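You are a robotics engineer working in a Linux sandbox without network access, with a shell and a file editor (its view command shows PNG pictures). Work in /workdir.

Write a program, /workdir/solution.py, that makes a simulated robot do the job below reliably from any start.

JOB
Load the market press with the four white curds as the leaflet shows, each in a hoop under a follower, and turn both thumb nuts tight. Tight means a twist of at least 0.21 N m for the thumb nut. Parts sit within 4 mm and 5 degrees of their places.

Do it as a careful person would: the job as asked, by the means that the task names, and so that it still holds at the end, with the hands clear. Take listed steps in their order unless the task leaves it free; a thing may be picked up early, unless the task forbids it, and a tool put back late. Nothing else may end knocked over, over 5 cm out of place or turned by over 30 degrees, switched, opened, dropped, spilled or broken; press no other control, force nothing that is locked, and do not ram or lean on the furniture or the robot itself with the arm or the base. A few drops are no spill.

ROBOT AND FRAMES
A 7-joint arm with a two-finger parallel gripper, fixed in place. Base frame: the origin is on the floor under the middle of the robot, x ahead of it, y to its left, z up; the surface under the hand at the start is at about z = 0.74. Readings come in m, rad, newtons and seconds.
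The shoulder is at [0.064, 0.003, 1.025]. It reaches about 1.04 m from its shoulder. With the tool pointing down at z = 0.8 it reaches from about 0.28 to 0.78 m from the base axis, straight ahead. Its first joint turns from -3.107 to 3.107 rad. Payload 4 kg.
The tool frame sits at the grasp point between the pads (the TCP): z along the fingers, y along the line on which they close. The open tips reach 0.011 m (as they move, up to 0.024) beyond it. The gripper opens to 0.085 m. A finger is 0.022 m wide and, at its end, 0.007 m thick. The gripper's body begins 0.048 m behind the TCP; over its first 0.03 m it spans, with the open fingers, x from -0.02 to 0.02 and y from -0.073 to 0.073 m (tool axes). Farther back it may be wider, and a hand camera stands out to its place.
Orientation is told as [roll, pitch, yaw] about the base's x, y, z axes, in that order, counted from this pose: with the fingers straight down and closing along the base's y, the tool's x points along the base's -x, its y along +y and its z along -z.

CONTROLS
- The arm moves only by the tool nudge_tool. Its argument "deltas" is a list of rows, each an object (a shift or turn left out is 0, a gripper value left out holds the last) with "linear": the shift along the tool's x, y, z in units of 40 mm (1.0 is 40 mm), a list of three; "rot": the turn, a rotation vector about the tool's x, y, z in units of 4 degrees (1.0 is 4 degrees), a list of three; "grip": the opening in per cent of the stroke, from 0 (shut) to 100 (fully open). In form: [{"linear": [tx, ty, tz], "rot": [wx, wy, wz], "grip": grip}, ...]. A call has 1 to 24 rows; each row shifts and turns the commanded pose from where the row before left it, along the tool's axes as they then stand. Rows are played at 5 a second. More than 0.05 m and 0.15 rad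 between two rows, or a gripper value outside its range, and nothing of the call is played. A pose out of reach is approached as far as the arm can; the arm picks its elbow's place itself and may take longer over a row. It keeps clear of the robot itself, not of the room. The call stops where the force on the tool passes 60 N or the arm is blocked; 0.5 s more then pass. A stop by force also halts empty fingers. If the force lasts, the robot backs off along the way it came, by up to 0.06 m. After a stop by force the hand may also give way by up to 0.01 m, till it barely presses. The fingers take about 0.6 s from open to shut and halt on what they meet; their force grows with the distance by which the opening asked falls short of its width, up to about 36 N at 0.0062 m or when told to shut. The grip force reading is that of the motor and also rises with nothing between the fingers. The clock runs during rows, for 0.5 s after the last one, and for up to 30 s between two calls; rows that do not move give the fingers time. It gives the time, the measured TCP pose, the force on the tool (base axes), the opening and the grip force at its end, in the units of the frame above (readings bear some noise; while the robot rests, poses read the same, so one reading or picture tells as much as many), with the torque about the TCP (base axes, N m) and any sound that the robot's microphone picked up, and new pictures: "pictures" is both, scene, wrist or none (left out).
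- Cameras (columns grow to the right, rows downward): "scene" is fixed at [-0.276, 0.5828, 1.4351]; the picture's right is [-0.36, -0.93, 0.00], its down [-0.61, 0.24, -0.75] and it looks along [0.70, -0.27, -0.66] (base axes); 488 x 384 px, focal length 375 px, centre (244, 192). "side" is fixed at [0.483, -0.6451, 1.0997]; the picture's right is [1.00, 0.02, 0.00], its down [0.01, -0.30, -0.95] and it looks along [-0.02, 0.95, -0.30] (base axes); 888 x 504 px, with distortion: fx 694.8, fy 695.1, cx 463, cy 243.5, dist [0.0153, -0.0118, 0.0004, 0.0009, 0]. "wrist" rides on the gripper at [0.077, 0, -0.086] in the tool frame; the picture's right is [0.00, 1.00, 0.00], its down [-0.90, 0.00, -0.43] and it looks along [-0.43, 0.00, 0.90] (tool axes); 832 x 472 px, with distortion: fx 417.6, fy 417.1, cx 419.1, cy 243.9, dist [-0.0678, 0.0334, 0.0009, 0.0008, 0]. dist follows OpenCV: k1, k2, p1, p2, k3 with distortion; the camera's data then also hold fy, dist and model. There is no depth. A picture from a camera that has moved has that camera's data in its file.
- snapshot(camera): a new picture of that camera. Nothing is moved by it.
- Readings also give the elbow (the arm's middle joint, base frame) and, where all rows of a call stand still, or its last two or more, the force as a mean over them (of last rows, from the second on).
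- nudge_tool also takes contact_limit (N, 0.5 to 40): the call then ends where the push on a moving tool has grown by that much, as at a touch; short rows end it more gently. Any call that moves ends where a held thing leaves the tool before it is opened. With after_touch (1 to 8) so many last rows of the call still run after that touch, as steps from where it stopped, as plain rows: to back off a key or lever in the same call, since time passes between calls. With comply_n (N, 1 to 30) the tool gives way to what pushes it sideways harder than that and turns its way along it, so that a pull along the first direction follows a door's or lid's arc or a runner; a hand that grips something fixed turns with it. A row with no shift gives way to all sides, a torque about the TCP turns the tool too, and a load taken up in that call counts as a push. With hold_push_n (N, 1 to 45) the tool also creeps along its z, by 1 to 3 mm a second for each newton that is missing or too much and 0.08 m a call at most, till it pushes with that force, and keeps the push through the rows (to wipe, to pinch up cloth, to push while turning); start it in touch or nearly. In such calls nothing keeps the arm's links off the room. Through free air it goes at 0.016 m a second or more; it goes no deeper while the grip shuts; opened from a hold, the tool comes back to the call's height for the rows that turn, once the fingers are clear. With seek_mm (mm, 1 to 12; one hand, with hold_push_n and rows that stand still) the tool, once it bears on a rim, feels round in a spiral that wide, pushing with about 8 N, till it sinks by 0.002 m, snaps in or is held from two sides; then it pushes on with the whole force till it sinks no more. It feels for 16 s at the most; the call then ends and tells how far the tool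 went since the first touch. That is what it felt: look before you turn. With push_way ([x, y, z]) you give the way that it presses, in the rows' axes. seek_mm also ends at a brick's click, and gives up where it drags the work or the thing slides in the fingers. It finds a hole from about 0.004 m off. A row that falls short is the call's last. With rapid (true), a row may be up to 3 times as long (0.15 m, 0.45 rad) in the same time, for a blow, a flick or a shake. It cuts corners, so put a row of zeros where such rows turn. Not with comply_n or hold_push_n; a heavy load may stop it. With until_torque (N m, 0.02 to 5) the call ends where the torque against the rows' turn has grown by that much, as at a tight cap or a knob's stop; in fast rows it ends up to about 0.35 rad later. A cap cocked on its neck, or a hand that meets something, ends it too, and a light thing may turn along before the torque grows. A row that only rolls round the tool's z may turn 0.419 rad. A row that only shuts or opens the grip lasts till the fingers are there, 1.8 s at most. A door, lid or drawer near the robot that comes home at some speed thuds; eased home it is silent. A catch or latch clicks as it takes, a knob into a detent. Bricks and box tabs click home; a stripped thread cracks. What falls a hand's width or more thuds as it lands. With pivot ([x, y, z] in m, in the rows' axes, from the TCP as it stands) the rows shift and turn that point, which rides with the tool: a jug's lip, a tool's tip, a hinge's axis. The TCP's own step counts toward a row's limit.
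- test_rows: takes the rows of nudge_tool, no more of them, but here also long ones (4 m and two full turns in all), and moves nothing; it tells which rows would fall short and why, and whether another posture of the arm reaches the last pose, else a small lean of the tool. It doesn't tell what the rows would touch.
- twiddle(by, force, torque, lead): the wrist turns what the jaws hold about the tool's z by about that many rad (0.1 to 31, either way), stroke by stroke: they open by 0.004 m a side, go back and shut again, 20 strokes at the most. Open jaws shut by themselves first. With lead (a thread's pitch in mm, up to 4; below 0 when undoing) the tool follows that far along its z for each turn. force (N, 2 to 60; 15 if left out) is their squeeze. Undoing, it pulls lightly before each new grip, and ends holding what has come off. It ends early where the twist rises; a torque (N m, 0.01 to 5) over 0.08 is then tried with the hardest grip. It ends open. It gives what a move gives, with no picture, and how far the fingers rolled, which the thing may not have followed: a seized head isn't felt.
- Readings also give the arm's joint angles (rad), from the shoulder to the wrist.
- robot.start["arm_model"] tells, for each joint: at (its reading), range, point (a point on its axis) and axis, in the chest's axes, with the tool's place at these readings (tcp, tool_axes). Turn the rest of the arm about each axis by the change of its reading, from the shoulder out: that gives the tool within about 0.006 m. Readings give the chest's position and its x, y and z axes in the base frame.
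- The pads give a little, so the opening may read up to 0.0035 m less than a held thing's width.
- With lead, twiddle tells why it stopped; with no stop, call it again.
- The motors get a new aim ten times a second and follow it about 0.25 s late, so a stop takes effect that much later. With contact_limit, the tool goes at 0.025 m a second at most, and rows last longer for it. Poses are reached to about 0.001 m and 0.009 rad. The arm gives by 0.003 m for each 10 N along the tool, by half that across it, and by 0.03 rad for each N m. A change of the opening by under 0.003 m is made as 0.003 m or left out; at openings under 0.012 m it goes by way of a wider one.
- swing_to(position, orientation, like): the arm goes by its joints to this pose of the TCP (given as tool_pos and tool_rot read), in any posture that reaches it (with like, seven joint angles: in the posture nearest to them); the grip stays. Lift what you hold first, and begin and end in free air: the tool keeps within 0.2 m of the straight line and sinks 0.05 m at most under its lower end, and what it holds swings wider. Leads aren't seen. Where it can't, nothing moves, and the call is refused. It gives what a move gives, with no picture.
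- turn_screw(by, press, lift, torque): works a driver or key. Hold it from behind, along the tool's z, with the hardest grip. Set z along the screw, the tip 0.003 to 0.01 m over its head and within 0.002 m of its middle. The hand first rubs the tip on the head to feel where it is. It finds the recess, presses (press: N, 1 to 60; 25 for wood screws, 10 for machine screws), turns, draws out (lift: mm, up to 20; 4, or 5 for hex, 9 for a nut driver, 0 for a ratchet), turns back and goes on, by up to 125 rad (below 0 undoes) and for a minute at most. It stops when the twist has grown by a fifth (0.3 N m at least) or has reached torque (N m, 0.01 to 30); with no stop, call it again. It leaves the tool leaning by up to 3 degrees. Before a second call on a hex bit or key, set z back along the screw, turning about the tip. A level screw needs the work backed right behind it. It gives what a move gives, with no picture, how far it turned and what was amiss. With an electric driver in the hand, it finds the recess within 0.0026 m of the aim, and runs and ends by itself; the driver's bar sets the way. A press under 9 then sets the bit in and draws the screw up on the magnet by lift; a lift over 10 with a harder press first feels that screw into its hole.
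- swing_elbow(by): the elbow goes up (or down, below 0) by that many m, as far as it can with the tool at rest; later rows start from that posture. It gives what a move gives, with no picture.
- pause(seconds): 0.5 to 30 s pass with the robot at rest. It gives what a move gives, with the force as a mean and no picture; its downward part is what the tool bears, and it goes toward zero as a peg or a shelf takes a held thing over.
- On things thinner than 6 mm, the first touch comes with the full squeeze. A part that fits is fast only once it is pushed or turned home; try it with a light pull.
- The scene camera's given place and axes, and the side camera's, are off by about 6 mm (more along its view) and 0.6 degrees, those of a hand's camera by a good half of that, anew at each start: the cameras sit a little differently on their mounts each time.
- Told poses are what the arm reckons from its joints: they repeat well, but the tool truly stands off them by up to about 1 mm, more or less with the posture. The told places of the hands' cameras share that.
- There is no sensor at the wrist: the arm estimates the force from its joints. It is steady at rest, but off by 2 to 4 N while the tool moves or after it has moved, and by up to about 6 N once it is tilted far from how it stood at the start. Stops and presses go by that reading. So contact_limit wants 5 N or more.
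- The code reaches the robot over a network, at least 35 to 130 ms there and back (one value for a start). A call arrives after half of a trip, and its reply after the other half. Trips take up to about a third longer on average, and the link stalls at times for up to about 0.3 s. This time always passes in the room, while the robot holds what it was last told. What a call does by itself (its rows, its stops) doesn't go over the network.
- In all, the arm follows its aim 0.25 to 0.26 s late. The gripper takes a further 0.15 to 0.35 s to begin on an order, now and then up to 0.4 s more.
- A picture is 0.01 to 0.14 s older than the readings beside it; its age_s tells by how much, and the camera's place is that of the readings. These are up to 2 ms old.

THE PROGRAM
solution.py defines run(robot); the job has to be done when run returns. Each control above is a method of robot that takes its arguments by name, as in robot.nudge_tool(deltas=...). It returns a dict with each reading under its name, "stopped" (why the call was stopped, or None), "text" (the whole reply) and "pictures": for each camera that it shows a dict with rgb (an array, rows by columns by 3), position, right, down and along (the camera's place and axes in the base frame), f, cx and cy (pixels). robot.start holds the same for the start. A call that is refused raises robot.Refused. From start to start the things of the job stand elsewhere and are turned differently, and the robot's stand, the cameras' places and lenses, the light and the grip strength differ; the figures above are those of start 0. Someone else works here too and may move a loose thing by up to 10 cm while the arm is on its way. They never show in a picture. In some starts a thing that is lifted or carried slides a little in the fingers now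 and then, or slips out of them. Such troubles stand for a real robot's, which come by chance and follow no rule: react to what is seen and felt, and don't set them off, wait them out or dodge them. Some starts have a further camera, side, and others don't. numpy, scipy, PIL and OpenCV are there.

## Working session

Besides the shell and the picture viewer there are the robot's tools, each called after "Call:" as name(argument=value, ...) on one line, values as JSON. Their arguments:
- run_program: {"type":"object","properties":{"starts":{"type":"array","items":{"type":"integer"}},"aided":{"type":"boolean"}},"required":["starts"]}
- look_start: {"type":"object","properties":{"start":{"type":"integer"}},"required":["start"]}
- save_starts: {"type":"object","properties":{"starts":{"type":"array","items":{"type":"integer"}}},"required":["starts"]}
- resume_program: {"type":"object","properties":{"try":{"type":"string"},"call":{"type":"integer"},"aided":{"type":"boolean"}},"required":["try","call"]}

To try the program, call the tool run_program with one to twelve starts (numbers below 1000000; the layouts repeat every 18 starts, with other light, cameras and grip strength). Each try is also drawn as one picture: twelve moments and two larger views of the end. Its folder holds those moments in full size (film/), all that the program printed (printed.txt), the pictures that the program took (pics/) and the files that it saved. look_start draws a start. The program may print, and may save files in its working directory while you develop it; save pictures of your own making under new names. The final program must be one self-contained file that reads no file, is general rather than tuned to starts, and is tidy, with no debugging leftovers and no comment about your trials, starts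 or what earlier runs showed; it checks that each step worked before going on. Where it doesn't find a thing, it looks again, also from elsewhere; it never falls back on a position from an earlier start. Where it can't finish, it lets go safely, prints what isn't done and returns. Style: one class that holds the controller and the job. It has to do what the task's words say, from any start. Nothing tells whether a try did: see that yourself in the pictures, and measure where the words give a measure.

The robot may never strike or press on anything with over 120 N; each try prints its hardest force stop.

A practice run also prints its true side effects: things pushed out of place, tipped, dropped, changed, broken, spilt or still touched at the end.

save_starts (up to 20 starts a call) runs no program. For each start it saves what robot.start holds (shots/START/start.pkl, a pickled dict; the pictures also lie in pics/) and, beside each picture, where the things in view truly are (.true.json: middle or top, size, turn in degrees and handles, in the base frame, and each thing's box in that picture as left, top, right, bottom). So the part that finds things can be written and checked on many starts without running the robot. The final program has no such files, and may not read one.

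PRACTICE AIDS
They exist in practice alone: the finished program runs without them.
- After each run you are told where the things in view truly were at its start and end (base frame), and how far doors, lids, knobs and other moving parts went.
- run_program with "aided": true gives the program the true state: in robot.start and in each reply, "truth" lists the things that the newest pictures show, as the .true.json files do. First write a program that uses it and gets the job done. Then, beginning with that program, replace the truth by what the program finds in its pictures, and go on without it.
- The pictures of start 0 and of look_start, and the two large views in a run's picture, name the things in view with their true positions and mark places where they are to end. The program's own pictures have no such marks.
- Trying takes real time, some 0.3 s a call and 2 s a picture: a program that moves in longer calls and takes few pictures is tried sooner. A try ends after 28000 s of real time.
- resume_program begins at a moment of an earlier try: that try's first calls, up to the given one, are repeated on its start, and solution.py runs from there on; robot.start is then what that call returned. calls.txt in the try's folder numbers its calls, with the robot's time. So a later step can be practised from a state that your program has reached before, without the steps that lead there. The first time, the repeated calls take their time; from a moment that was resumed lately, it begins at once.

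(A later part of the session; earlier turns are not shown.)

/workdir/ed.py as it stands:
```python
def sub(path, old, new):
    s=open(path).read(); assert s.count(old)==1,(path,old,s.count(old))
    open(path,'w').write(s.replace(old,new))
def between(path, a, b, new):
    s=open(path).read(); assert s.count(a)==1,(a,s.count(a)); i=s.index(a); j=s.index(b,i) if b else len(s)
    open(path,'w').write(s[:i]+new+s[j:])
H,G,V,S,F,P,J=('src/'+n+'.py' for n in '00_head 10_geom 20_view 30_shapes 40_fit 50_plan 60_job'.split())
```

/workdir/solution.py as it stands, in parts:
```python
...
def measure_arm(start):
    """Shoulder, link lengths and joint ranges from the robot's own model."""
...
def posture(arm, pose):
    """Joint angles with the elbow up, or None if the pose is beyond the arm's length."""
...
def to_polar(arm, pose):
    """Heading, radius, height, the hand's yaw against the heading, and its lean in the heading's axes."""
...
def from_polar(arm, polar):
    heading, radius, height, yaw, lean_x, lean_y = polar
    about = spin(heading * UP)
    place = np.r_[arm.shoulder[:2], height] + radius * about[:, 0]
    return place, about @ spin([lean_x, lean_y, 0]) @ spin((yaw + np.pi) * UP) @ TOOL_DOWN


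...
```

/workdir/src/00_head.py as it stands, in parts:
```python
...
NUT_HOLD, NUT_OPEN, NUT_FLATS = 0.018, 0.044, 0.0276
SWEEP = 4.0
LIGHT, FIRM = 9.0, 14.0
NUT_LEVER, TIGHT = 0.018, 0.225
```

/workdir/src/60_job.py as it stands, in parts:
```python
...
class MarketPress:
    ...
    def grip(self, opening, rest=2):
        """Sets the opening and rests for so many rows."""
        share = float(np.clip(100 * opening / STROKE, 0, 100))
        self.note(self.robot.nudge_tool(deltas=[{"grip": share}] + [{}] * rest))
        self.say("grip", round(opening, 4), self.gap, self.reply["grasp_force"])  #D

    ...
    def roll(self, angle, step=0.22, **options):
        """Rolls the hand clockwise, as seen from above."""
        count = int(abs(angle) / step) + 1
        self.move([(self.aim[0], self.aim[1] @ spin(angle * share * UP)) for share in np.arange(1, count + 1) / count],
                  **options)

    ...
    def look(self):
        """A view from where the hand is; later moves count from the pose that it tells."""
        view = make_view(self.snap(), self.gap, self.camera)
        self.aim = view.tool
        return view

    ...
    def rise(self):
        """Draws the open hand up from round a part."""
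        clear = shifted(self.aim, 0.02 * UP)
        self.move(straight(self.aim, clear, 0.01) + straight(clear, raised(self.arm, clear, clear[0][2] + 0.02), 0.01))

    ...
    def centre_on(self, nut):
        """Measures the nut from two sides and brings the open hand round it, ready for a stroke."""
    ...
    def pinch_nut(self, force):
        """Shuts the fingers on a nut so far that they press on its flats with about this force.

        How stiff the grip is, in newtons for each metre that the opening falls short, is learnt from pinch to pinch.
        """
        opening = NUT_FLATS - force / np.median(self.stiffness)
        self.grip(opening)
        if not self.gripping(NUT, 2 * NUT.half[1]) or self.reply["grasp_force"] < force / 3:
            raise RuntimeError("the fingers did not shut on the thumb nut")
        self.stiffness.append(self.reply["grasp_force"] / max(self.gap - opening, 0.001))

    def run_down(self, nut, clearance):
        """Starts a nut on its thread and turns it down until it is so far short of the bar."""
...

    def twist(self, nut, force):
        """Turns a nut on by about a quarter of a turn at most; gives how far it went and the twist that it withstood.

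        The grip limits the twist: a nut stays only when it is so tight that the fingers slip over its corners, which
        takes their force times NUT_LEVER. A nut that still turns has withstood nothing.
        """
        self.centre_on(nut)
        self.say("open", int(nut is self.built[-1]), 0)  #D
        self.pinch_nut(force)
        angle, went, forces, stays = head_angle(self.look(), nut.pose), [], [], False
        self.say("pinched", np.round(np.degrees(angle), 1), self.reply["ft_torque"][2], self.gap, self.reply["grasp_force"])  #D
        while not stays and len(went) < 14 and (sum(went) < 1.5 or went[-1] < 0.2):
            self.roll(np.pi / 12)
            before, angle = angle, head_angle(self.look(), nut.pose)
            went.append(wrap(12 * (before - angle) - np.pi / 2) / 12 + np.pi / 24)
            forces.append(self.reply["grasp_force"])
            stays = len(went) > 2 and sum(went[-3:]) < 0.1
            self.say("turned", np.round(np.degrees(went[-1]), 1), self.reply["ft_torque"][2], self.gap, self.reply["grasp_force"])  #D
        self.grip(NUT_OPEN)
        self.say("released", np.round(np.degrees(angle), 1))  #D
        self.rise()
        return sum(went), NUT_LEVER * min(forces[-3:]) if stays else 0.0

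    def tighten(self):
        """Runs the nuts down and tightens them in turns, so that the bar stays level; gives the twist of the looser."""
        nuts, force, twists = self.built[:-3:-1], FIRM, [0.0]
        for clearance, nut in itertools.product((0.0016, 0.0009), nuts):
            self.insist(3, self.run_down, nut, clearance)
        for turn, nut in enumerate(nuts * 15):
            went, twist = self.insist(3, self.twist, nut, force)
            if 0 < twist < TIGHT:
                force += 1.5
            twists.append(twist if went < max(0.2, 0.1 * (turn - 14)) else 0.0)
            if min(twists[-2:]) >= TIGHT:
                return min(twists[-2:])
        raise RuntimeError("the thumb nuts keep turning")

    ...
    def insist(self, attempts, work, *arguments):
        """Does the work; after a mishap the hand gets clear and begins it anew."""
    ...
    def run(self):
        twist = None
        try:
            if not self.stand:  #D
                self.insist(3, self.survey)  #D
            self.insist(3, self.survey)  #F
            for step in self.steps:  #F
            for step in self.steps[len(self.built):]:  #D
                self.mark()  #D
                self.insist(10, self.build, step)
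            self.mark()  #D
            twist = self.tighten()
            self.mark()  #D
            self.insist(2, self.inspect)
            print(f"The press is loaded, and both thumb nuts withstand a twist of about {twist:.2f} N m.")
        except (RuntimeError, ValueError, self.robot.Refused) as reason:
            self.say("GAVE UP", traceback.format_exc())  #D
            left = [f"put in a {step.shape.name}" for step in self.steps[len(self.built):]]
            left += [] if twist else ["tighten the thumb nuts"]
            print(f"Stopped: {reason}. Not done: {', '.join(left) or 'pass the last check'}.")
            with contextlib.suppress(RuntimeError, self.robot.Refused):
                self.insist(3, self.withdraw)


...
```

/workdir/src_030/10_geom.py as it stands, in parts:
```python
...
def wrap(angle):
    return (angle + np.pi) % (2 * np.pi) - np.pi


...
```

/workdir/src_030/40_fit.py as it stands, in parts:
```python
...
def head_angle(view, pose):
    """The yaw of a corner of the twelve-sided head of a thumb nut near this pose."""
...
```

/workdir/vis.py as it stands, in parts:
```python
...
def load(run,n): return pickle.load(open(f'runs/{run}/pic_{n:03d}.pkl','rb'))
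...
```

View /workdir/runs/031_start108/film.png

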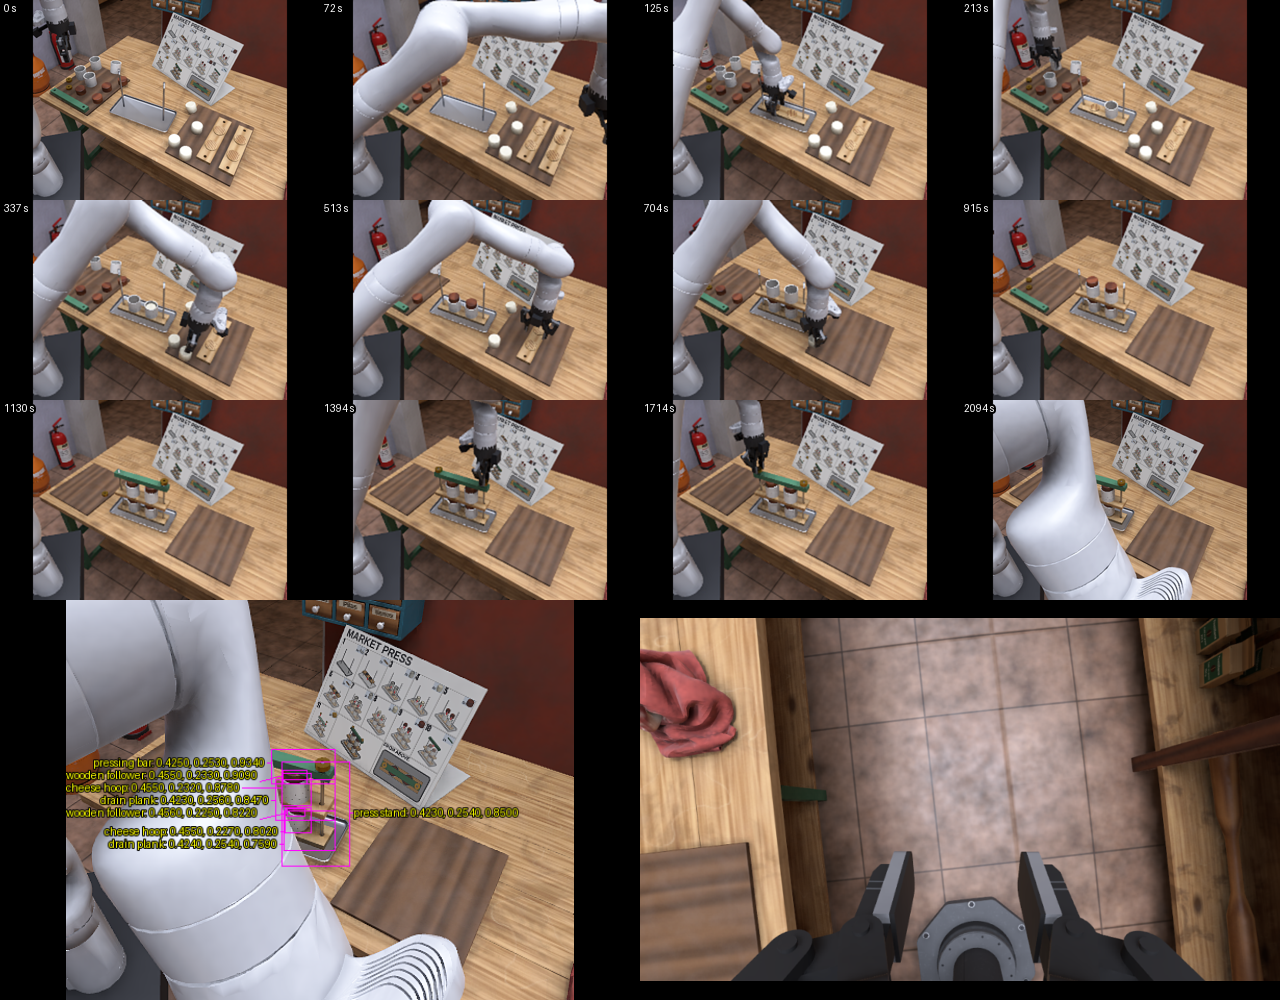

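```bash
cd /workdir; cat > ses.py <<'EOF'
import json,glob,sys,re,numpy as np
off={102:3.6,103:3.6,104:2.3,105:2.1,106:2.8,107:9,108:12,109:4.6,110:2.8,111:4.1,112:5.5,113:2.2}
for s in off:
    d=f'runs/031_start{s}'; calls=[l.split() for l in open(d+'/calls.txt')]
    t=np.array([float(c[1]) for c in calls]); names=''.join({'n':'n','p':'p'}.get(c[3][0],'s' if c[3]=='snapshot' else 'w') for c in calls)
    runs=[(m.start(),m.end()) for m in re.finditer(r'(nps){4,}',names) if m.start()>len(names)-700]
    runs=[(a,b) for a,b in runs if np.median(np.diff(t[a+2:b:3]))<2.6]
    if not runs: print(s,names[-200:]); continue
    print(s,off[s],'sessions',len(runs),'steps',[(b-a)//3 for a,b in runs],'span %.0f'%(t[-1]-t[runs[0][0]]),'tail %.0f'%(t[-1]-t[runs[-1][1]-1]))
EOF
python3 ses.py; tail -62 runs/031_start107/calls.txt | awk '{printf "%s:%s ", $2, substr($4,1,2)}'; echo; for r in 022 023 026; do for f in runs/${r}_start*/log.txt; do echo -n "$f "; awk '/\] pinched|\] twist|\] stayed|\] turned/{if(!a){a=$2}} {l=$2} END{print a,l}' $f; done; done 2>/dev/null | head -40
```

```text
102 3.6 sessions 14 steps [10, 10, 9, 9, 10, 10, 9, 10, 11, 13, 11, 6, 7, 7] span 506 tail 19
103 3.6 sessions 7 steps [9, 11, 14, 14, 6, 7, 6] span 264 tail 48
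104 2.3 sessions 7 steps [9, 10, 9, 9, 12, 9, 12] span 435 tail 165
105 2.1 sessions 9 steps [9, 9, 9, 9, 10, 9, 9, 6, 6] span 265 tail 18
106 2.8 sessions 4 steps [8, 11, 8, 7] span 188 tail 19
107 9 sessions 14 steps [9, 10, 11, 10, 9, 10, 11, 9, 12, 10, 11, 11, 9, 7] span 479 tail 21
108 12 sessions 14 steps [4, 4, 9, 9, 11, 11, 9, 9, 13, 10, 13, 12, 13, 8] span 769 tail 51
109 4.6 sessions 7 steps [10, 12, 10, 9, 11, 9, 8] span 314 tail 44
110 2.8 sessions 12 steps [9, 9, 12, 8, 13, 10, 9, 8, 9, 8, 7, 6] span 446 tail 20
111 4.1 sessions 6 steps [9, 9, 9, 12, 14, 11] span 353 tail 78
112 5.5 sessions 5 steps [10, 9, 10, 9, 11] span 285 tail 122
113 2.2 sessions 9 steps [4, 9, 10, 12, 11, 13, 13, 6, 6] span 463 tail 19
1764.3:pa 1764.4:sn 1766.1:nu 1767.2:pa 1767.3:sn 1768.4:nu 1769.5:pa 1769.6:sn 1770.7:nu 1771.8:pa 1771.9:sn 1773.0:nu 1774.1:pa 1774.2:sn 1775.2:nu 1776.3:pa 1776.4:sn 1777.5:nu 1778.6:pa 1778.7:sn 1779.8:nu 1780.9:pa 1781.0:sn 1782.7:nu 1784.5:nu 1786.9:nu 1788.1:nu 1789.7:nu 1790.8:pa 1790.9:sn 1794.3:nu 1795.4:pa 1795.5:sn 1796.5:nu 1797.6:pa 1797.7:sn 1800.0:nu 1801.1:pa 1801.2:sn 1802.4:nu 1803.5:pa 1803.6:sn 1804.7:nu 1805.8:pa 1805.9:sn 1807.0:nu 1808.0:pa 1808.2:sn 1809.8:nu 1811.6:nu 1816.1:nu 1817.2:pa 1817.3:sn 1820.1:nu 1821.2:pa 1821.3:sn 1824.1:nu 1825.2:pa 1825.3:sn 1828.1:nu 1829.2:pa 1829.3:sn 
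runs/022_start10/log.txt  768s]
runs/022_start11/log.txt 1218s] 1352s]
runs/022_start13/log.txt  221s]
runs/022_start14/log.txt 1404s] 1620s]
runs/022_start15/log.txt  1767s]
runs/022_start17/log.txt  266s]
runs/022_start34/log.txt  869s]
runs/022_start39/log.txt 1315s] 1511s]
runs/022_start4/log.txt  922s]
runs/022_start9/log.txt 1291s] 1405s]
runs/023_start22/log.txt 1396s] 1570s]
runs/023_start24/log.txt 1437s] 1564s]
runs/023_start28/log.txt 1386s] 1524s]
runs/023_start30/log.txt  1548s]
runs/023_start31/log.txt 1448s] 1536s]
runs/023_start33/log.txt  1546s]
runs/023_start35/log.txt 1354s] 1534s]
runs/023_start36/log.txt 1425s] 1542s]
runs/023_start37/log.txt 1429s] 1583s]
runs/023_start38/log.txt 1370s] 1584s]
runs/023_start43/log.txt 1501s] 1657s]
runs/023_start52/log.txt 1384s] 1536s]
runs/026_start33/log.txt 1419s] 1529s]
runs/026_start35/log.txt 1550s] 1724s]
runs/026_start54/log.txt  489s]
runs/026_start56/log.txt 1554s] 1639s]
runs/026_start57/log.txt 1427s] 1557s]
runs/026_start59/log.txt 1486s] 1666s]
runs/026_start62/log.txt 1466s] 1642s]
runs/026_start63/log.txt 1417s] 1557s]
runs/026_start66/log.txt 1424s] 1565s]
runs/026_start68/log.txt  1302s]
runs/026_start69/log.txt  1837s]
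runs/026_start71/log.txt 1376s] 1490s]
```

```bash
cd /workdir; cp -r src src_031; cat > p32.py <<'EOF'
from ed import *
sub(H, "LIGHT, FIRM = 9.0, 14.0", "LIGHT, FIRM = 9.0, 17.0")
sub(J, '''        """Shuts the fingers on a nut so far that they press on its flats with about this force.
''', '''        """Shuts the fingers on a nut so far that they press on its flats with about this force; gives the true force.
''')
sub(J, '''max(self.gap - opening, 0.001))
''', '''max(self.gap - opening, 0.001))
        return self.stiffness[-1] * (NUT_FLATS - opening)
''')
between(J, "    def twist(self, nut, force):", '        raise RuntimeError("the thumb nuts keep turning")', '''    def twist(self, nut, force, eighths):
        """Turns a nut on by so many eighths of a turn, or until it stays; gives the twist that it withstood.

        The grip limits the twist: a nut stays only when it is so tight that the fingers slip over its corners, which
        takes their force times NUT_LEVER. A nut that still turns has withstood nothing.
        """
        self.centre_on(nut)
        force = self.pinch_nut(force)
        angle, stayed = head_angle(self.look(), nut.pose), []
        while stayed[-2:] != [True, True] and (len(stayed) < eighths or stayed[eighths - 1:] == [True]):
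            self.roll(np.pi / 4)
            before, angle = angle, head_angle(self.look(), nut.pose)
            stayed.append(abs(wrap(12 * (angle - before))) / 12 < 0.1)
        self.grip(NUT_OPEN)
        self.rise()
        return NUT_LEVER * force if all(stayed[-2:]) else 0.0

    def tighten(self):
        """Runs the nuts down and tightens them in turns, so that the bar stays level; gives the twist of the looser."""
        nuts, force, twists = self.built[:-3:-1], FIRM, [0.0]
        for clearance, nut in itertools.product((0.0016, 0.0005), nuts):
            self.insist(3, self.run_down, nut, clearance)
        for turn, nut in enumerate(nuts * 10):
            twists.append(self.insist(3, self.twist, nut, force, 5 if turn else 3))
            if min(twists[-2:]) >= TIGHT:
                return min(twists[-2:])
            if 0 < twists[-1] < TIGHT:
                force += 1.5
''')
sub(J, "self.insist(10, self.build, step)", "self.insist(14, self.build, step)")
EOF
python3 p32.py; python3 build.py final; python3 chk.py; python3 -c "import solution"; grep -n "def leeway" -A12 src/10_geom.py; grep -n "def arc" -A14 src/10_geom.py
python3 - <<'EOF'
import glob,cv2,numpy as np
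fs=sorted(glob.glob('runs/031_start102/pics/*_wrist.png'),key=lambda f:int(f.split('/')[-1].split('_')[0]))
sel=fs[9:69:2]
ims=[cv2.putText(cv2.resize(cv2.imread(f),(277,157)),f.split('/')[-1][:4],(3,14),0,0.5,(0,255,255),1) for f in sel]
cv2.imwrite('v/p102.png',np.vstack([np.hstack(ims[i:i+5]) for i in range(0,30,5)]))
EOF
```

```text
1653 lines
undefined set()
unused defs ['__init__']
unknown self. set()
long lines []
94:def leeway(arm, pose):
95-    """How far the joints stay from their ends and from awkward postures; below 0 the pose is unfit."""
96-    q = posture(arm, pose)
97-    if q is None:
98-        return -1.0
99-    return min(max(q[3] - 0.3, (q[3] - 0.14) / 5), arm.range[3, 1] - 0.03 - q[3], 1.3 - abs(q[4]), q[5] - 0.1,
100-               arm.range[5, 1] - 0.08 - q[5], (arm.range[6, 1] - 0.3 - abs(q[6])) / 2)
101-
102-
103-def to_polar(arm, pose):
104-    """Heading, radius, height, the hand's yaw against the heading, and its lean in the heading's axes."""
105-    x, y = (pose[0] - arm.shoulder)[:2]
106-    heading = np.arctan2(y, x)
120:def arc(arm, start, end):
121-    """Poses from start to end round the robot, with the last joint kept off its ends."""
122-    a, b = to_polar(arm, start), to_polar(arm, end)
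123-    length = np.hypot(max(a[1], b[1]) * (b[0] - a[0]), np.linalg.norm(b[1:3] - a[1:3]))
124-    angle = np.hypot(b[0] - a[0] + b[3] - a[3], np.linalg.norm(b[4:] - a[4:])) + 0.5 * abs(b[0] - a[0])
125-    count = int(max(length / 0.04, angle / 0.13)) + 1
126-    return [from_polar(arm, a + (b - a) * share) for share in np.arange(1, count + 1) / count]
127-
```

View /workdir/v/p102.png

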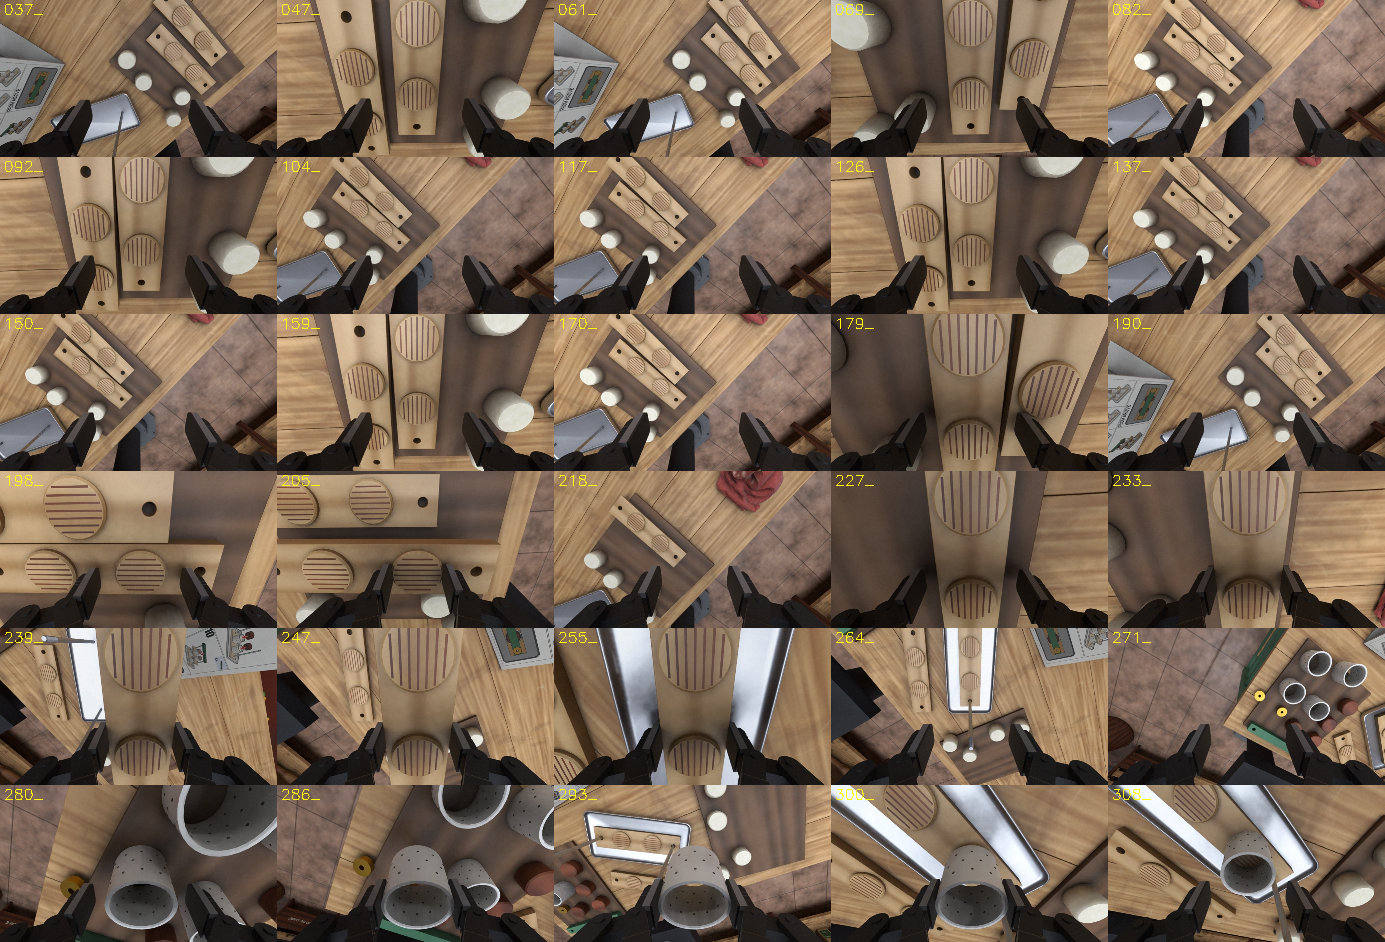

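```bash
cd /workdir; python3 - <<'EOF'
import pickle,glob,numpy as np,solution as s
st=pickle.load(open(sorted(glob.glob('shots/*/start.pkl'))[0],'rb')); arm=s.measure_arm(st); print(arm.range[6])
for p in ([0.45,0.45,0.973],[0.3,-0.05,0.973],[0.6,-0.1,0.973],[0.47,0.5,0.973]):
    pol=s.to_polar(arm,(np.array(p),s.TOOL_DOWN))
    print([round(s.posture(arm,s.from_polar(arm,[*pol[:3],y,0,0]))[6],2) for y in (2.0,2-5*np.pi/4,2-6*np.pi/4)])
EOF
grep -h "] nut " runs/030_start9[2369]/log.txt | sed 's/.*\[//' | awk -F, '{printf "%s|%s ", $3,$7}' | tr -d ']' | cut -c1-900; cp solution.py final_032.py
```

```text
[-3.05433  3.05433]
[np.float64(2.0), np.float64(-1.93), np.float64(-2.71)]
[np.float64(2.0), np.float64(-1.93), np.float64(-2.71)]
[np.float64(2.0), np.float64(-1.93), np.float64(-2.71)]
[np.float64(2.0), np.float64(-1.93), np.float64(-2.71)]
 0.005| 2.007  -0.271| 1.95  -0.253| 1.951  -0.365| 1.841  -0.401| 1.819  -0.407| 1.82  -0.396| 1.824  -0.323| 1.918  -0.412| 1.82  -0.335| 1.915  -0.417| 1.812  -0.339| 1.906  -0.419| 1.813  -0.323| 1.922  -0.428| 1.806  -0.312| 1.918  -0.384| 1.824  -0.37| 1.915  0.03| 2.014  -0.375| 1.925  -0.358| 1.922  -0.328| 1.854  -0.335| 1.861  -0.337| 1.855  -0.368| 1.845  -0.389| 1.902  -0.353| 1.841  -0.375| 1.909  -0.382| 1.829  -0.4| 1.895  -0.393| 1.826  -0.281| 1.925  -0.283| 1.885  -0.367| 1.913  -0.337| 1.852  -0.415| 1.895  -0.44| 1.812  -0.497| 1.789  -0.497| 1.794  -0.377| 1.836  -0.442| 1.803  -0.435| 1.813  -0.447| 1.801  -0.543| 1.763  -0.459| 1.789  -0.553| 1.759  -0.473| 1.787  -0.572| 1.749  -0.469| 1.778  -0.583| 1.74  -0.211| 1.923  -0.435| 1.817  -0.227| 1.911  -0.412| 1.826  -0.396| 1.84  -0.419| 1.822  -0.559| 1.751  -0.407| 1.829  -0.571| 1.751  -0.412| 1.822  -0.532| 1.7
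```

Call:
run_program(starts=[114,115,116,117,118,119,120])

```text
start 114: the program ran to its end; ended at 1533 s after 1096 calls; force stops 0; side effects: none; picture: runs/032_start114/film.png
truly, at the start (base frame, m): press stand middle [0.414, 0.394, 0.85], turned -50.0 degrees; drain plank middle [0.648, 0.159, 0.76], turned 41.0 degrees; cheese hoop middle [0.227, 0.758, 0.777], turned -74.0 degrees; white curd middle [0.454, 0.16, 0.769], turned -92.0 degrees; wooden follower middle [0.384, 0.612, 0.765], turned 122.0 degrees; cheese hoop middle [0.147, 0.669, 0.777], turned -44.0 degrees; white curd middle [0.548, 0.184, 0.769], turned 13.0 degrees; wooden follower middle [0.262, 0.524, 0.765], turned 51.0 degrees; drain plank middle [0.705, 0.093, 0.76], turned 41.0 degrees; cheese hoop middle [0.285, 0.647, 0.777], turned -40.0 degrees; white curd middle [0.614, 0.258, 0.769], turned -49.0 degrees; wooden follower middle [0.214, 0.484, 0.765], turned -44.0 degrees; cheese hoop middle [0.21, 0.607, 0.777], turned -44.0 degrees; white curd middle [0.645, 0.357, 0.767], turned -20.0 degrees; wooden follower middle [0.151, 0.546, 0.765], turned -44.0 degrees; pressing bar middle [0.101, 0.494, 0.76], turned -44.0 degrees
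truly, at the end (base frame, m): press stand middle [0.414, 0.394, 0.85], turned -50.0 degrees; drain plank middle [0.413, 0.395, 0.847], turned 130.0 degrees; cheese hoop middle [0.387, 0.427, 0.878], turned -85.0 degrees; white curd middle [0.388, 0.426, 0.788], turned -122.0 degrees; wooden follower middle [0.388, 0.427, 0.822], turned 152.0 degrees; cheese hoop middle [0.388, 0.426, 0.79], turned 155.0 degrees; white curd middle [0.439, 0.361, 0.788], turned 80.0 degrees; wooden follower middle [0.441, 0.362, 0.822], turned 78.0 degrees; drain plank middle [0.415, 0.394, 0.759], turned 130.0 degrees; cheese hoop middle [0.441, 0.363, 0.878], turned -19.0 degrees; white curd middle [0.441, 0.361, 0.876], turned -7.0 degrees; wooden follower middle [0.386, 0.428, 0.91], turned -44.0 degrees; cheese hoop middle [0.441, 0.361, 0.79], turned 27.0 degrees; white curd middle [0.386, 0.427, 0.876], turned -64.0 degrees; wooden follower middle [0.441, 0.363, 0.91], turned -116.0 degrees; pressing bar middle [0.414, 0.395, 0.935], turned -50.0 degrees
Trying again: the curd slipped in the fingers.
The press is loaded, and both thumb nuts withstand a twist of about 0.32 N m.

start 115: the program ran to its end; ended at 1423 s after 1063 calls; force stops 0; side effects: none; picture: runs/032_start115/film.png
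truly, at the start (base frame, m): press stand middle [0.376, 0.331, 0.85], turned 4.0 degrees; drain plank middle [0.615, 0.129, 0.76], turned 35.0 degrees; cheese hoop middle [0.159, 0.733, 0.777], turned -146.0 degrees; white curd middle [0.463, 0.032, 0.766], turned 84.0 degrees; wooden follower middle [0.349, 0.576, 0.765], turned 103.0 degrees; cheese hoop middle [-0.032, 0.562, 0.772], turned 54.0 degrees; white curd middle [0.476, 0.152, 0.769], turned -159.0 degrees; wooden follower middle [0.258, 0.521, 0.765], turned 162.0 degrees; drain plank middle [0.675, 0.047, 0.76], turned 45.0 degrees; cheese hoop middle [0.245, 0.645, 0.777], turned -44.0 degrees; white curd middle [0.572, 0.204, 0.769], turned -45.0 degrees; wooden follower middle [0.189, 0.476, 0.765], turned -21.0 degrees; cheese hoop middle [0.186, 0.583, 0.777], turned -44.0 degrees; white curd middle [0.594, 0.288, 0.769], turned -30.0 degrees; wooden follower middle [0.126, 0.521, 0.765], turned -44.0 degrees; pressing bar middle [0.096, 0.455, 0.76], turned 137.0 degrees
truly, at the end (base frame, m): press stand middle [0.376, 0.331, 0.85], turned 4.0 degrees; drain plank middle [0.376, 0.332, 0.847], turned 5.0 degrees; cheese hoop middle [0.417, 0.335, 0.878], turned 179.0 degrees; white curd middle [0.416, 0.335, 0.876], turned 80.0 degrees; wooden follower middle [0.417, 0.333, 0.822], turned 87.0 degrees; cheese hoop middle [0.417, 0.334, 0.79], turned 39.0 degrees; white curd middle [0.334, 0.326, 0.788], turned -134.0 degrees; wooden follower middle [0.335, 0.326, 0.822], turned 137.0 degrees; drain plank middle [0.376, 0.33, 0.759], turned 5.0 degrees; cheese hoop middle [0.334, 0.329, 0.878], turned -68.0 degrees; white curd middle [0.418, 0.333, 0.788], turned -10.0 degrees; wooden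 follower middle [0.417, 0.335, 0.91], turned -46.0 degrees; cheese hoop middle [0.335, 0.326, 0.79], turned -70.0 degrees; white curd middle [0.333, 0.329, 0.876], turned -3.0 degrees; wooden follower middle [0.335, 0.328, 0.91], turned -78.0 degrees; pressing bar middle [0.376, 0.331, 0.935], turned 5.0 degrees
Trying again: the curd slipped in the fingers.
The press is loaded, and both thumb nuts withstand a twist of about 0.28 N m.

start 116: the program ran to its end; ended at 1339 s after 996 calls; force stops 0; side effects: none; picture: runs/032_start116/film.png
truly, at the start (base frame, m): press stand middle [0.454, 0.308, 0.85], turned 43.0 degrees; drain plank middle [0.684, 0.037, 0.76], turned 45.0 degrees; cheese hoop middle [0.266, 0.647, 0.777], turned 27.0 degrees; white curd middle [0.478, 0.006, 0.764], turned 63.0 degrees; wooden follower middle [0.359, 0.509, 0.765], turned 38.0 degrees; cheese hoop middle [0.152, 0.601, 0.777], turned 93.0 degrees; white curd middle [0.588, 0.078, 0.769], turned -45.0 degrees; wooden follower middle [0.32, 0.402, 0.762], turned -149.0 degrees; drain plank middle [0.812, 0.038, 0.76], turned 47.0 degrees; cheese hoop middle [0.292, 0.56, 0.777], turned -49.0 degrees; white curd middle [0.63, 0.204, 0.765], turned 58.0 degrees; wooden follower middle [0.219, 0.381, 0.765], turned -49.0 degrees; cheese hoop middle [0.227, 0.504, 0.777], turned -49.0 degrees; white curd middle [0.704, 0.247, 0.765], turned -105.0 degrees; wooden follower middle [0.15, 0.445, 0.765], turned 42.0 degrees; pressing bar middle [0.107, 0.401, 0.76], turned -49.0 degrees
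truly, at the end (base frame, m): press stand middle [0.454, 0.308, 0.85], turned 43.0 degrees; drain plank middle [0.454, 0.308, 0.759], turned -137.0 degrees; cheese hoop middle [0.486, 0.337, 0.878], turned -32.0 degrees; white curd middle [0.485, 0.336, 0.788], turned -85.0 degrees; wooden follower middle [0.424, 0.28, 0.822], turned -11.0 degrees; cheese hoop middle [0.425, 0.28, 0.878], turned 18.0 degrees; white curd middle [0.422, 0.28, 0.788], turned -54.0 degrees; wooden follower middle [0.486, 0.337, 0.91], turned 155.0 degrees; drain plank middle [0.455, 0.308, 0.847], turned 43.0 degrees; cheese hoop middle [0.424, 0.28, 0.79], turned -116.0 degrees; white curd middle [0.424, 0.279, 0.876], turned 135.0 degrees; wooden follower middle [0.484, 0.337, 0.822], turned -37.0 degrees; cheese hoop middle [0.485, 0.337, 0.79], turned 60.0 degrees; white curd middle [0.486, 0.337, 0.876], turned -3.0 degrees; wooden follower middle [0.426, 0.28, 0.91], turned -2.0 degrees; pressing bar middle [0.409, 0.435, 0.754], turned -115.0 degrees
Trying again: the curd slipped in the fingers.
Trying again: the curd slipped in the fingers.
Trying again: the curd slipped out of the fingers.
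Trying again: the bar slipped in the fingers.
Trying again: the bar slipped out of the fingers.
Trying again: the bar slipped in the fingers.
Trying again: the bar slipped out of the fingers.
Trying again: the bar slipped in the fingers.
Trying again: the bar slipped out of the fingers.
Trying again: the hand does not get at the bar.
Trying again: the hand does not get at the bar.
Trying again: the hand does not get at the bar.
Trying again: the hand does not get at the bar.
Trying again: the hand does not get at the bar.
Trying again: the hand does not get at the bar.
Trying again: the hand does not get at the bar.
Stopped: the hand does not get at the bar. Not done: put in a bar, put in a thumb nut, put in a thumb nut, tighten the thumb nuts.

start 117: the program ran to its end; ended at 1426 s after 1060 calls; force stops 0; side effects: none; picture: runs/032_start117/film.png
truly, at the start (base frame, m): press stand middle [0.536, -0.034, 0.85], turned 85.0 degrees; drain plank middle [0.452, -0.361, 0.76], turned 5.0 degrees; cheese hoop middle [0.598, 0.425, 0.777], turned 163.0 degrees; white curd middle [0.309, -0.274, 0.769], turned -118.0 degrees; wooden follower middle [0.583, 0.168, 0.765], turned 105.0 degrees; cheese hoop middle [0.499, 0.384, 0.777], turned -89.0 degrees; white curd middle [0.405, -0.267, 0.769], turned -85.0 degrees; wooden follower middle [0.501, 0.208, 0.765], turned -89.0 degrees; drain plank middle [0.533, -0.481, 0.759], turned -10.0 degrees; cheese hoop middle [0.586, 0.297, 0.777], turned -89.0 degrees; white curd middle [0.489, -0.234, 0.769], turned 108.0 degrees; wooden follower middle [0.415, 0.207, 0.765], turned -89.0 degrees; cheese hoop middle [0.5, 0.296, 0.777], turned -89.0 degrees; white curd middle [0.591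, -0.241, 0.769], turned -94.0 degrees; wooden follower middle [0.414, 0.295, 0.765], turned -89.0 degrees; pressing bar middle [0.322, 0.228, 0.759], turned 102.0 degrees
truly, at the end (base frame, m): press stand middle [0.536, -0.034, 0.85], turned 85.0 degrees; drain plank middle [0.537, -0.033, 0.759], turned -95.0 degrees; cheese hoop middle [0.533, -0.077, 0.878], turned 167.0 degrees; white curd middle [0.532, -0.076, 0.876], turned -41.0 degrees; wooden follower middle [0.533, -0.077, 0.91], turned 49.0 degrees; cheese hoop middle [0.541, 0.008, 0.79], turned -174.0 degrees; white curd middle [0.54, 0.007, 0.788], turned 1.0 degrees; wooden follower middle [0.539, 0.007, 0.91], turned -95.0 degrees; drain plank middle [0.536, -0.035, 0.847], turned 85.0 degrees; cheese hoop middle [0.533, -0.075, 0.79], turned -83.0 degrees; white curd middle [0.533, -0.075, 0.788], turned 85.0 degrees; wooden follower middle [0.54, 0.008, 0.822], turned -74.0 degrees; cheese hoop middle [0.539, 0.007, 0.878], turned -72.0 degrees; white curd middle [0.538, 0.007, 0.876], turned -49.0 degrees; wooden follower middle [0.534, -0.075, 0.822], turned 176.0 degrees; pressing bar middle [0.535, -0.033, 0.935], turned 85.0 degrees
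The press is loaded, and both thumb nuts withstand a twist of about 0.28 N m.

start 118: the program ran to its end; ended at 1589 s after 1140 calls; force stops 0; side effects: none; picture: runs/032_start118/film.png
truly, at the start (base frame, m): press stand middle [0.44, 0.402, 0.85], turned -139.0 degrees; drain plank middle [0.654, 0.147, 0.76], turned 47.0 degrees; cheese hoop middle [0.21, 0.791, 0.772], turned 9.0 degrees; white curd middle [0.502, 0.09, 0.769], turned 170.0 degrees; wooden follower middle [0.359, 0.586, 0.765], turned -46.0 degrees; cheese hoop middle [0.145, 0.669, 0.777], turned -46.0 degrees; white curd middle [0.557, 0.184, 0.769], turned -43.0 degrees; wooden follower middle [0.267, 0.542, 0.765], turned -46.0 degrees; drain plank middle [0.692, 0.007, 0.759], turned 72.0 degrees; cheese hoop middle [0.298, 0.683, 0.777], turned 163.0 degrees; white curd middle [0.61, 0.241, 0.769], turned -43.0 degrees; wooden follower middle [0.23, 0.462, 0.765], turned -86.0 degrees; cheese hoop middle [0.206, 0.606, 0.777], turned -46.0 degrees; white curd middle [0.639, 0.311, 0.769], turned 88.0 degrees; wooden follower middle [0.144, 0.546, 0.765], turned -46.0 degrees; pressing bar middle [0.108, 0.481, 0.76], turned 137.0 degrees
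truly, at the end (base frame, m): press stand middle [0.441, 0.402, 0.85], turned -139.0 degrees; drain plank middle [0.442, 0.403, 0.847], turned 42.0 degrees; cheese hoop middle [0.473, 0.431, 0.877], turned -11.0 degrees; white curd middle [0.408, 0.376, 0.788], turned 163.0 degrees; wooden follower middle [0.473, 0.431, 0.909], turned -66.0 degrees; cheese hoop middle [0.473, 0.43, 0.79], turned -15.0 degrees; white curd middle [0.472, 0.43, 0.788], turned -65.0 degrees; wooden follower middle [0.409, 0.377, 0.822], turned -118.0 degrees; drain plank middle [0.441, 0.403, 0.759], turned 40.0 degrees; cheese hoop middle [0.411, 0.375, 0.878], turned -110.0 degrees; white curd middle [0.473, 0.43, 0.875], turned -7.0 degrees; wooden follower middle [0.472, 0.429, 0.822], turned -77.0 degrees; cheese hoop middle [0.409, 0.376, 0.79], turned -135.0 degrees; white curd middle [0.411, 0.376, 0.876], turned 107.0 degrees; wooden follower middle [0.41, 0.376, 0.909], turned -85.0 degrees; pressing bar middle [0.441, 0.403, 0.934], turned 40.0 degrees
Trying again: the curd slipped in the fingers.
Trying again: the curd slipped in the fingers.
The press is loaded, and both thumb nuts withstand a twist of about 0.28 N m.

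start 119: the program ran to its end; ended at 1909 s after 1126 calls; force stops 0; side effects: none; picture: runs/032_start119/film.png
truly, at the start (base frame, m): press stand middle [0.439, -0.122, 0.85], turned -29.0 degrees; drain plank middle [0.464, -0.469, 0.76], turned -3.0 degrees; cheese hoop middle [0.547, 0.254, 0.777], turned -91.0 degrees; white curd middle [0.367, -0.349, 0.769], turned -9.0 degrees; wooden follower middle [0.525, 0.057, 0.765], turned -41.0 degrees; cheese hoop middle [0.461, 0.256, 0.777], turned -91.0 degrees; white curd middle [0.431, -0.37, 0.769], turned -93.0 degrees; wooden follower middle [0.438, 0.073, 0.765], turned 110.0 degrees; drain plank middle [0.486, -0.564, 0.76], turned -178.0 degrees; cheese hoop middle [0.545, 0.166, 0.777], turned -91.0 degrees; white curd middle [0.509, -0.375, 0.769], turned -93.0 degrees; wooden follower middle [0.371, 0.082, 0.765], turned -91.0 degrees; cheese hoop middle [0.459, 0.168, 0.777], turned -91.0 degrees; white curd middle [0.591, -0.358, 0.769], turned 142.0 degrees; wooden follower middle [0.373, 0.17, 0.765], turned -91.0 degrees; pressing bar middle [0.301, 0.172, 0.76], turned -91.0 degrees
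truly, at the end (base frame, m): press stand middle [0.439, -0.122, 0.85], turned -29.0 degrees; drain plank middle [0.44, -0.121, 0.847], turned 151.0 degrees; cheese hoop middle [0.477, -0.14, 0.79], turned -16.0 degrees; white curd middle [0.367, -0.349, 0.769], turned -9.0 degrees; wooden follower middle [0.476, -0.14, 0.822], turned -40.0 degrees; cheese hoop middle [0.477, -0.141, 0.878], turned -154.0 degrees; white curd middle [0.431, -0.37, 0.769], turned -93.0 degrees; wooden follower middle [0.419, 0.044, 0.765], turned 112.0 degrees; drain plank middle [0.44, -0.12, 0.759], turned 151.0 degrees; cheese hoop middle [0.404, -0.1, 0.79], turned 180.0 degrees; white curd middle [0.403, -0.098, 0.788], turned -125.0 degrees; wooden follower middle [0.371, 0.082, 0.765], turned -91.0 degrees; cheese hoop middle [0.786, 0.157, 0.77], turned -176.0 degrees; white curd middle [0.476, -0.14, 0.788], turned -166.0 degrees; wooden follower middle [0.404, -0.099, 0.822], turned 169.0 degrees; pressing bar middle [0.301, 0.172, 0.76], turned -91.0 degrees
Trying again: the plank slipped in the fingers.
Trying again: the plank slipped out of the fingers.
Trying again: the curd slipped in the fingers.
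Trying again: the curd slipped in the fingers.
Trying again: the hoop slipped in the fingers.
Trying again: the hoop slipped out of the fingers.
Trying again: the hoop slipped in the fingers.
Trying again: the hoop slipped out of the fingers.
Trying again: the hoop slipped in the fingers.
Trying again: the hoop slipped out of the fingers.
Trying again: no hoop was found.
Trying again: no hoop was found.
Trying again: no hoop was found.
Trying again: no hoop was found.
Trying again: no hoop was found.
Trying again: no hoop was found.
Trying again: no hoop was found.
Stopped: no hoop was found. Not done: put in a hoop, put in a curd, put in a curd, put in a follower, put in a follower, put in a bar, put in a thumb nut, put in a thumb nut, tighten the thumb nuts.

start 120: the program ran to its end; ended at 1826 s after 1327 calls; force stops 0; side effects: none; picture: runs/032_start120/film.png
truly, at the start (base frame, m): press stand middle [0.526, -0.137, 0.85], turned 61.0 degrees; drain plank middle [0.452, -0.462, 0.76], turned -3.0 degrees; cheese hoop middle [0.562, 0.265, 0.777], turned -91.0 degrees; white curd middle [0.354, -0.319, 0.769], turned -82.0 degrees; wooden follower middle [0.528, 0.09, 0.765], turned -91.0 degrees; cheese hoop middle [0.476, 0.267, 0.777], turned -91.0 degrees; white curd middle [0.388, -0.388, 0.769], turned 169.0 degrees; wooden follower middle [0.455, 0.099, 0.765], turned -122.0 degrees; drain plank middle [0.496, -0.539, 0.76], turned -3.0 degrees; cheese hoop middle [0.59, 0.174, 0.777], turned 128.0 degrees; white curd middle [0.502, -0.353, 0.769], turned 156.0 degrees; wooden follower middle [0.387, 0.092, 0.765], turned -91.0 degrees; cheese hoop middle [0.474, 0.179, 0.777], turned -91.0 degrees; white curd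 middle [0.574, -0.371, 0.769], turned -93.0 degrees; wooden follower middle [0.388, 0.18, 0.765], turned -91.0 degrees; pressing bar middle [0.316, 0.181, 0.76], turned -91.0 degrees
truly, at the end (base frame, m): press stand middle [0.526, -0.137, 0.85], turned 61.0 degrees; drain plank middle [0.526, -0.137, 0.759], turned 61.0 degrees; cheese hoop middle [0.547, -0.1, 0.79], turned 168.0 degrees; white curd middle [0.548, -0.099, 0.788], turned -14.0 degrees; wooden follower middle [0.507, -0.174, 0.821], turned -170.0 degrees; cheese hoop middle [0.506, -0.174, 0.79], turned -110.0 degrees; white curd middle [0.507, -0.173, 0.787], turned 136.0 degrees; wooden follower middle [0.547, -0.101, 0.821], turned -131.0 degrees; drain plank middle [0.527, -0.137, 0.846], turned 61.0 degrees; cheese hoop middle [0.548, -0.1, 0.877], turned 177.0 degrees; white curd middle [0.548, -0.099, 0.875], turned -169.0 degrees; wooden follower middle [0.507, -0.173, 0.909], turned -110.0 degrees; cheese hoop middle [0.506, -0.174, 0.877], turned -64.0 degrees; white curd middle [0.505, -0.174, 0.875], turned -55.0 degrees; wooden follower middle [0.547, -0.099, 0.909], turned -101.0 degrees; pressing bar middle [0.527, -0.138, 0.934], turned -119.0 degrees
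Trying again: the curd slipped in the fingers.
Trying again: the curd slipped out of the fingers.
Trying again: the curd slipped in the fingers.
Trying again: the curd slipped out of the fingers.
Trying again: the hoop slipped in the fingers.
Trying again: the hoop slipped out of the fingers.
Trying again: the curd slipped in the fingers.
Trying again: the follower is not between the fingers.
Trying again: the thumb nut caught on its way down.
Trying again: the thumb nut caught on its way down.
Trying again: the thumb nut caught on its way down.
Trying again: the thumb nut caught on its way down.
Trying again: a curd lies outside the press.
The press is loaded, and both thumb nuts withstand a twist of about 0.34 N m.
```

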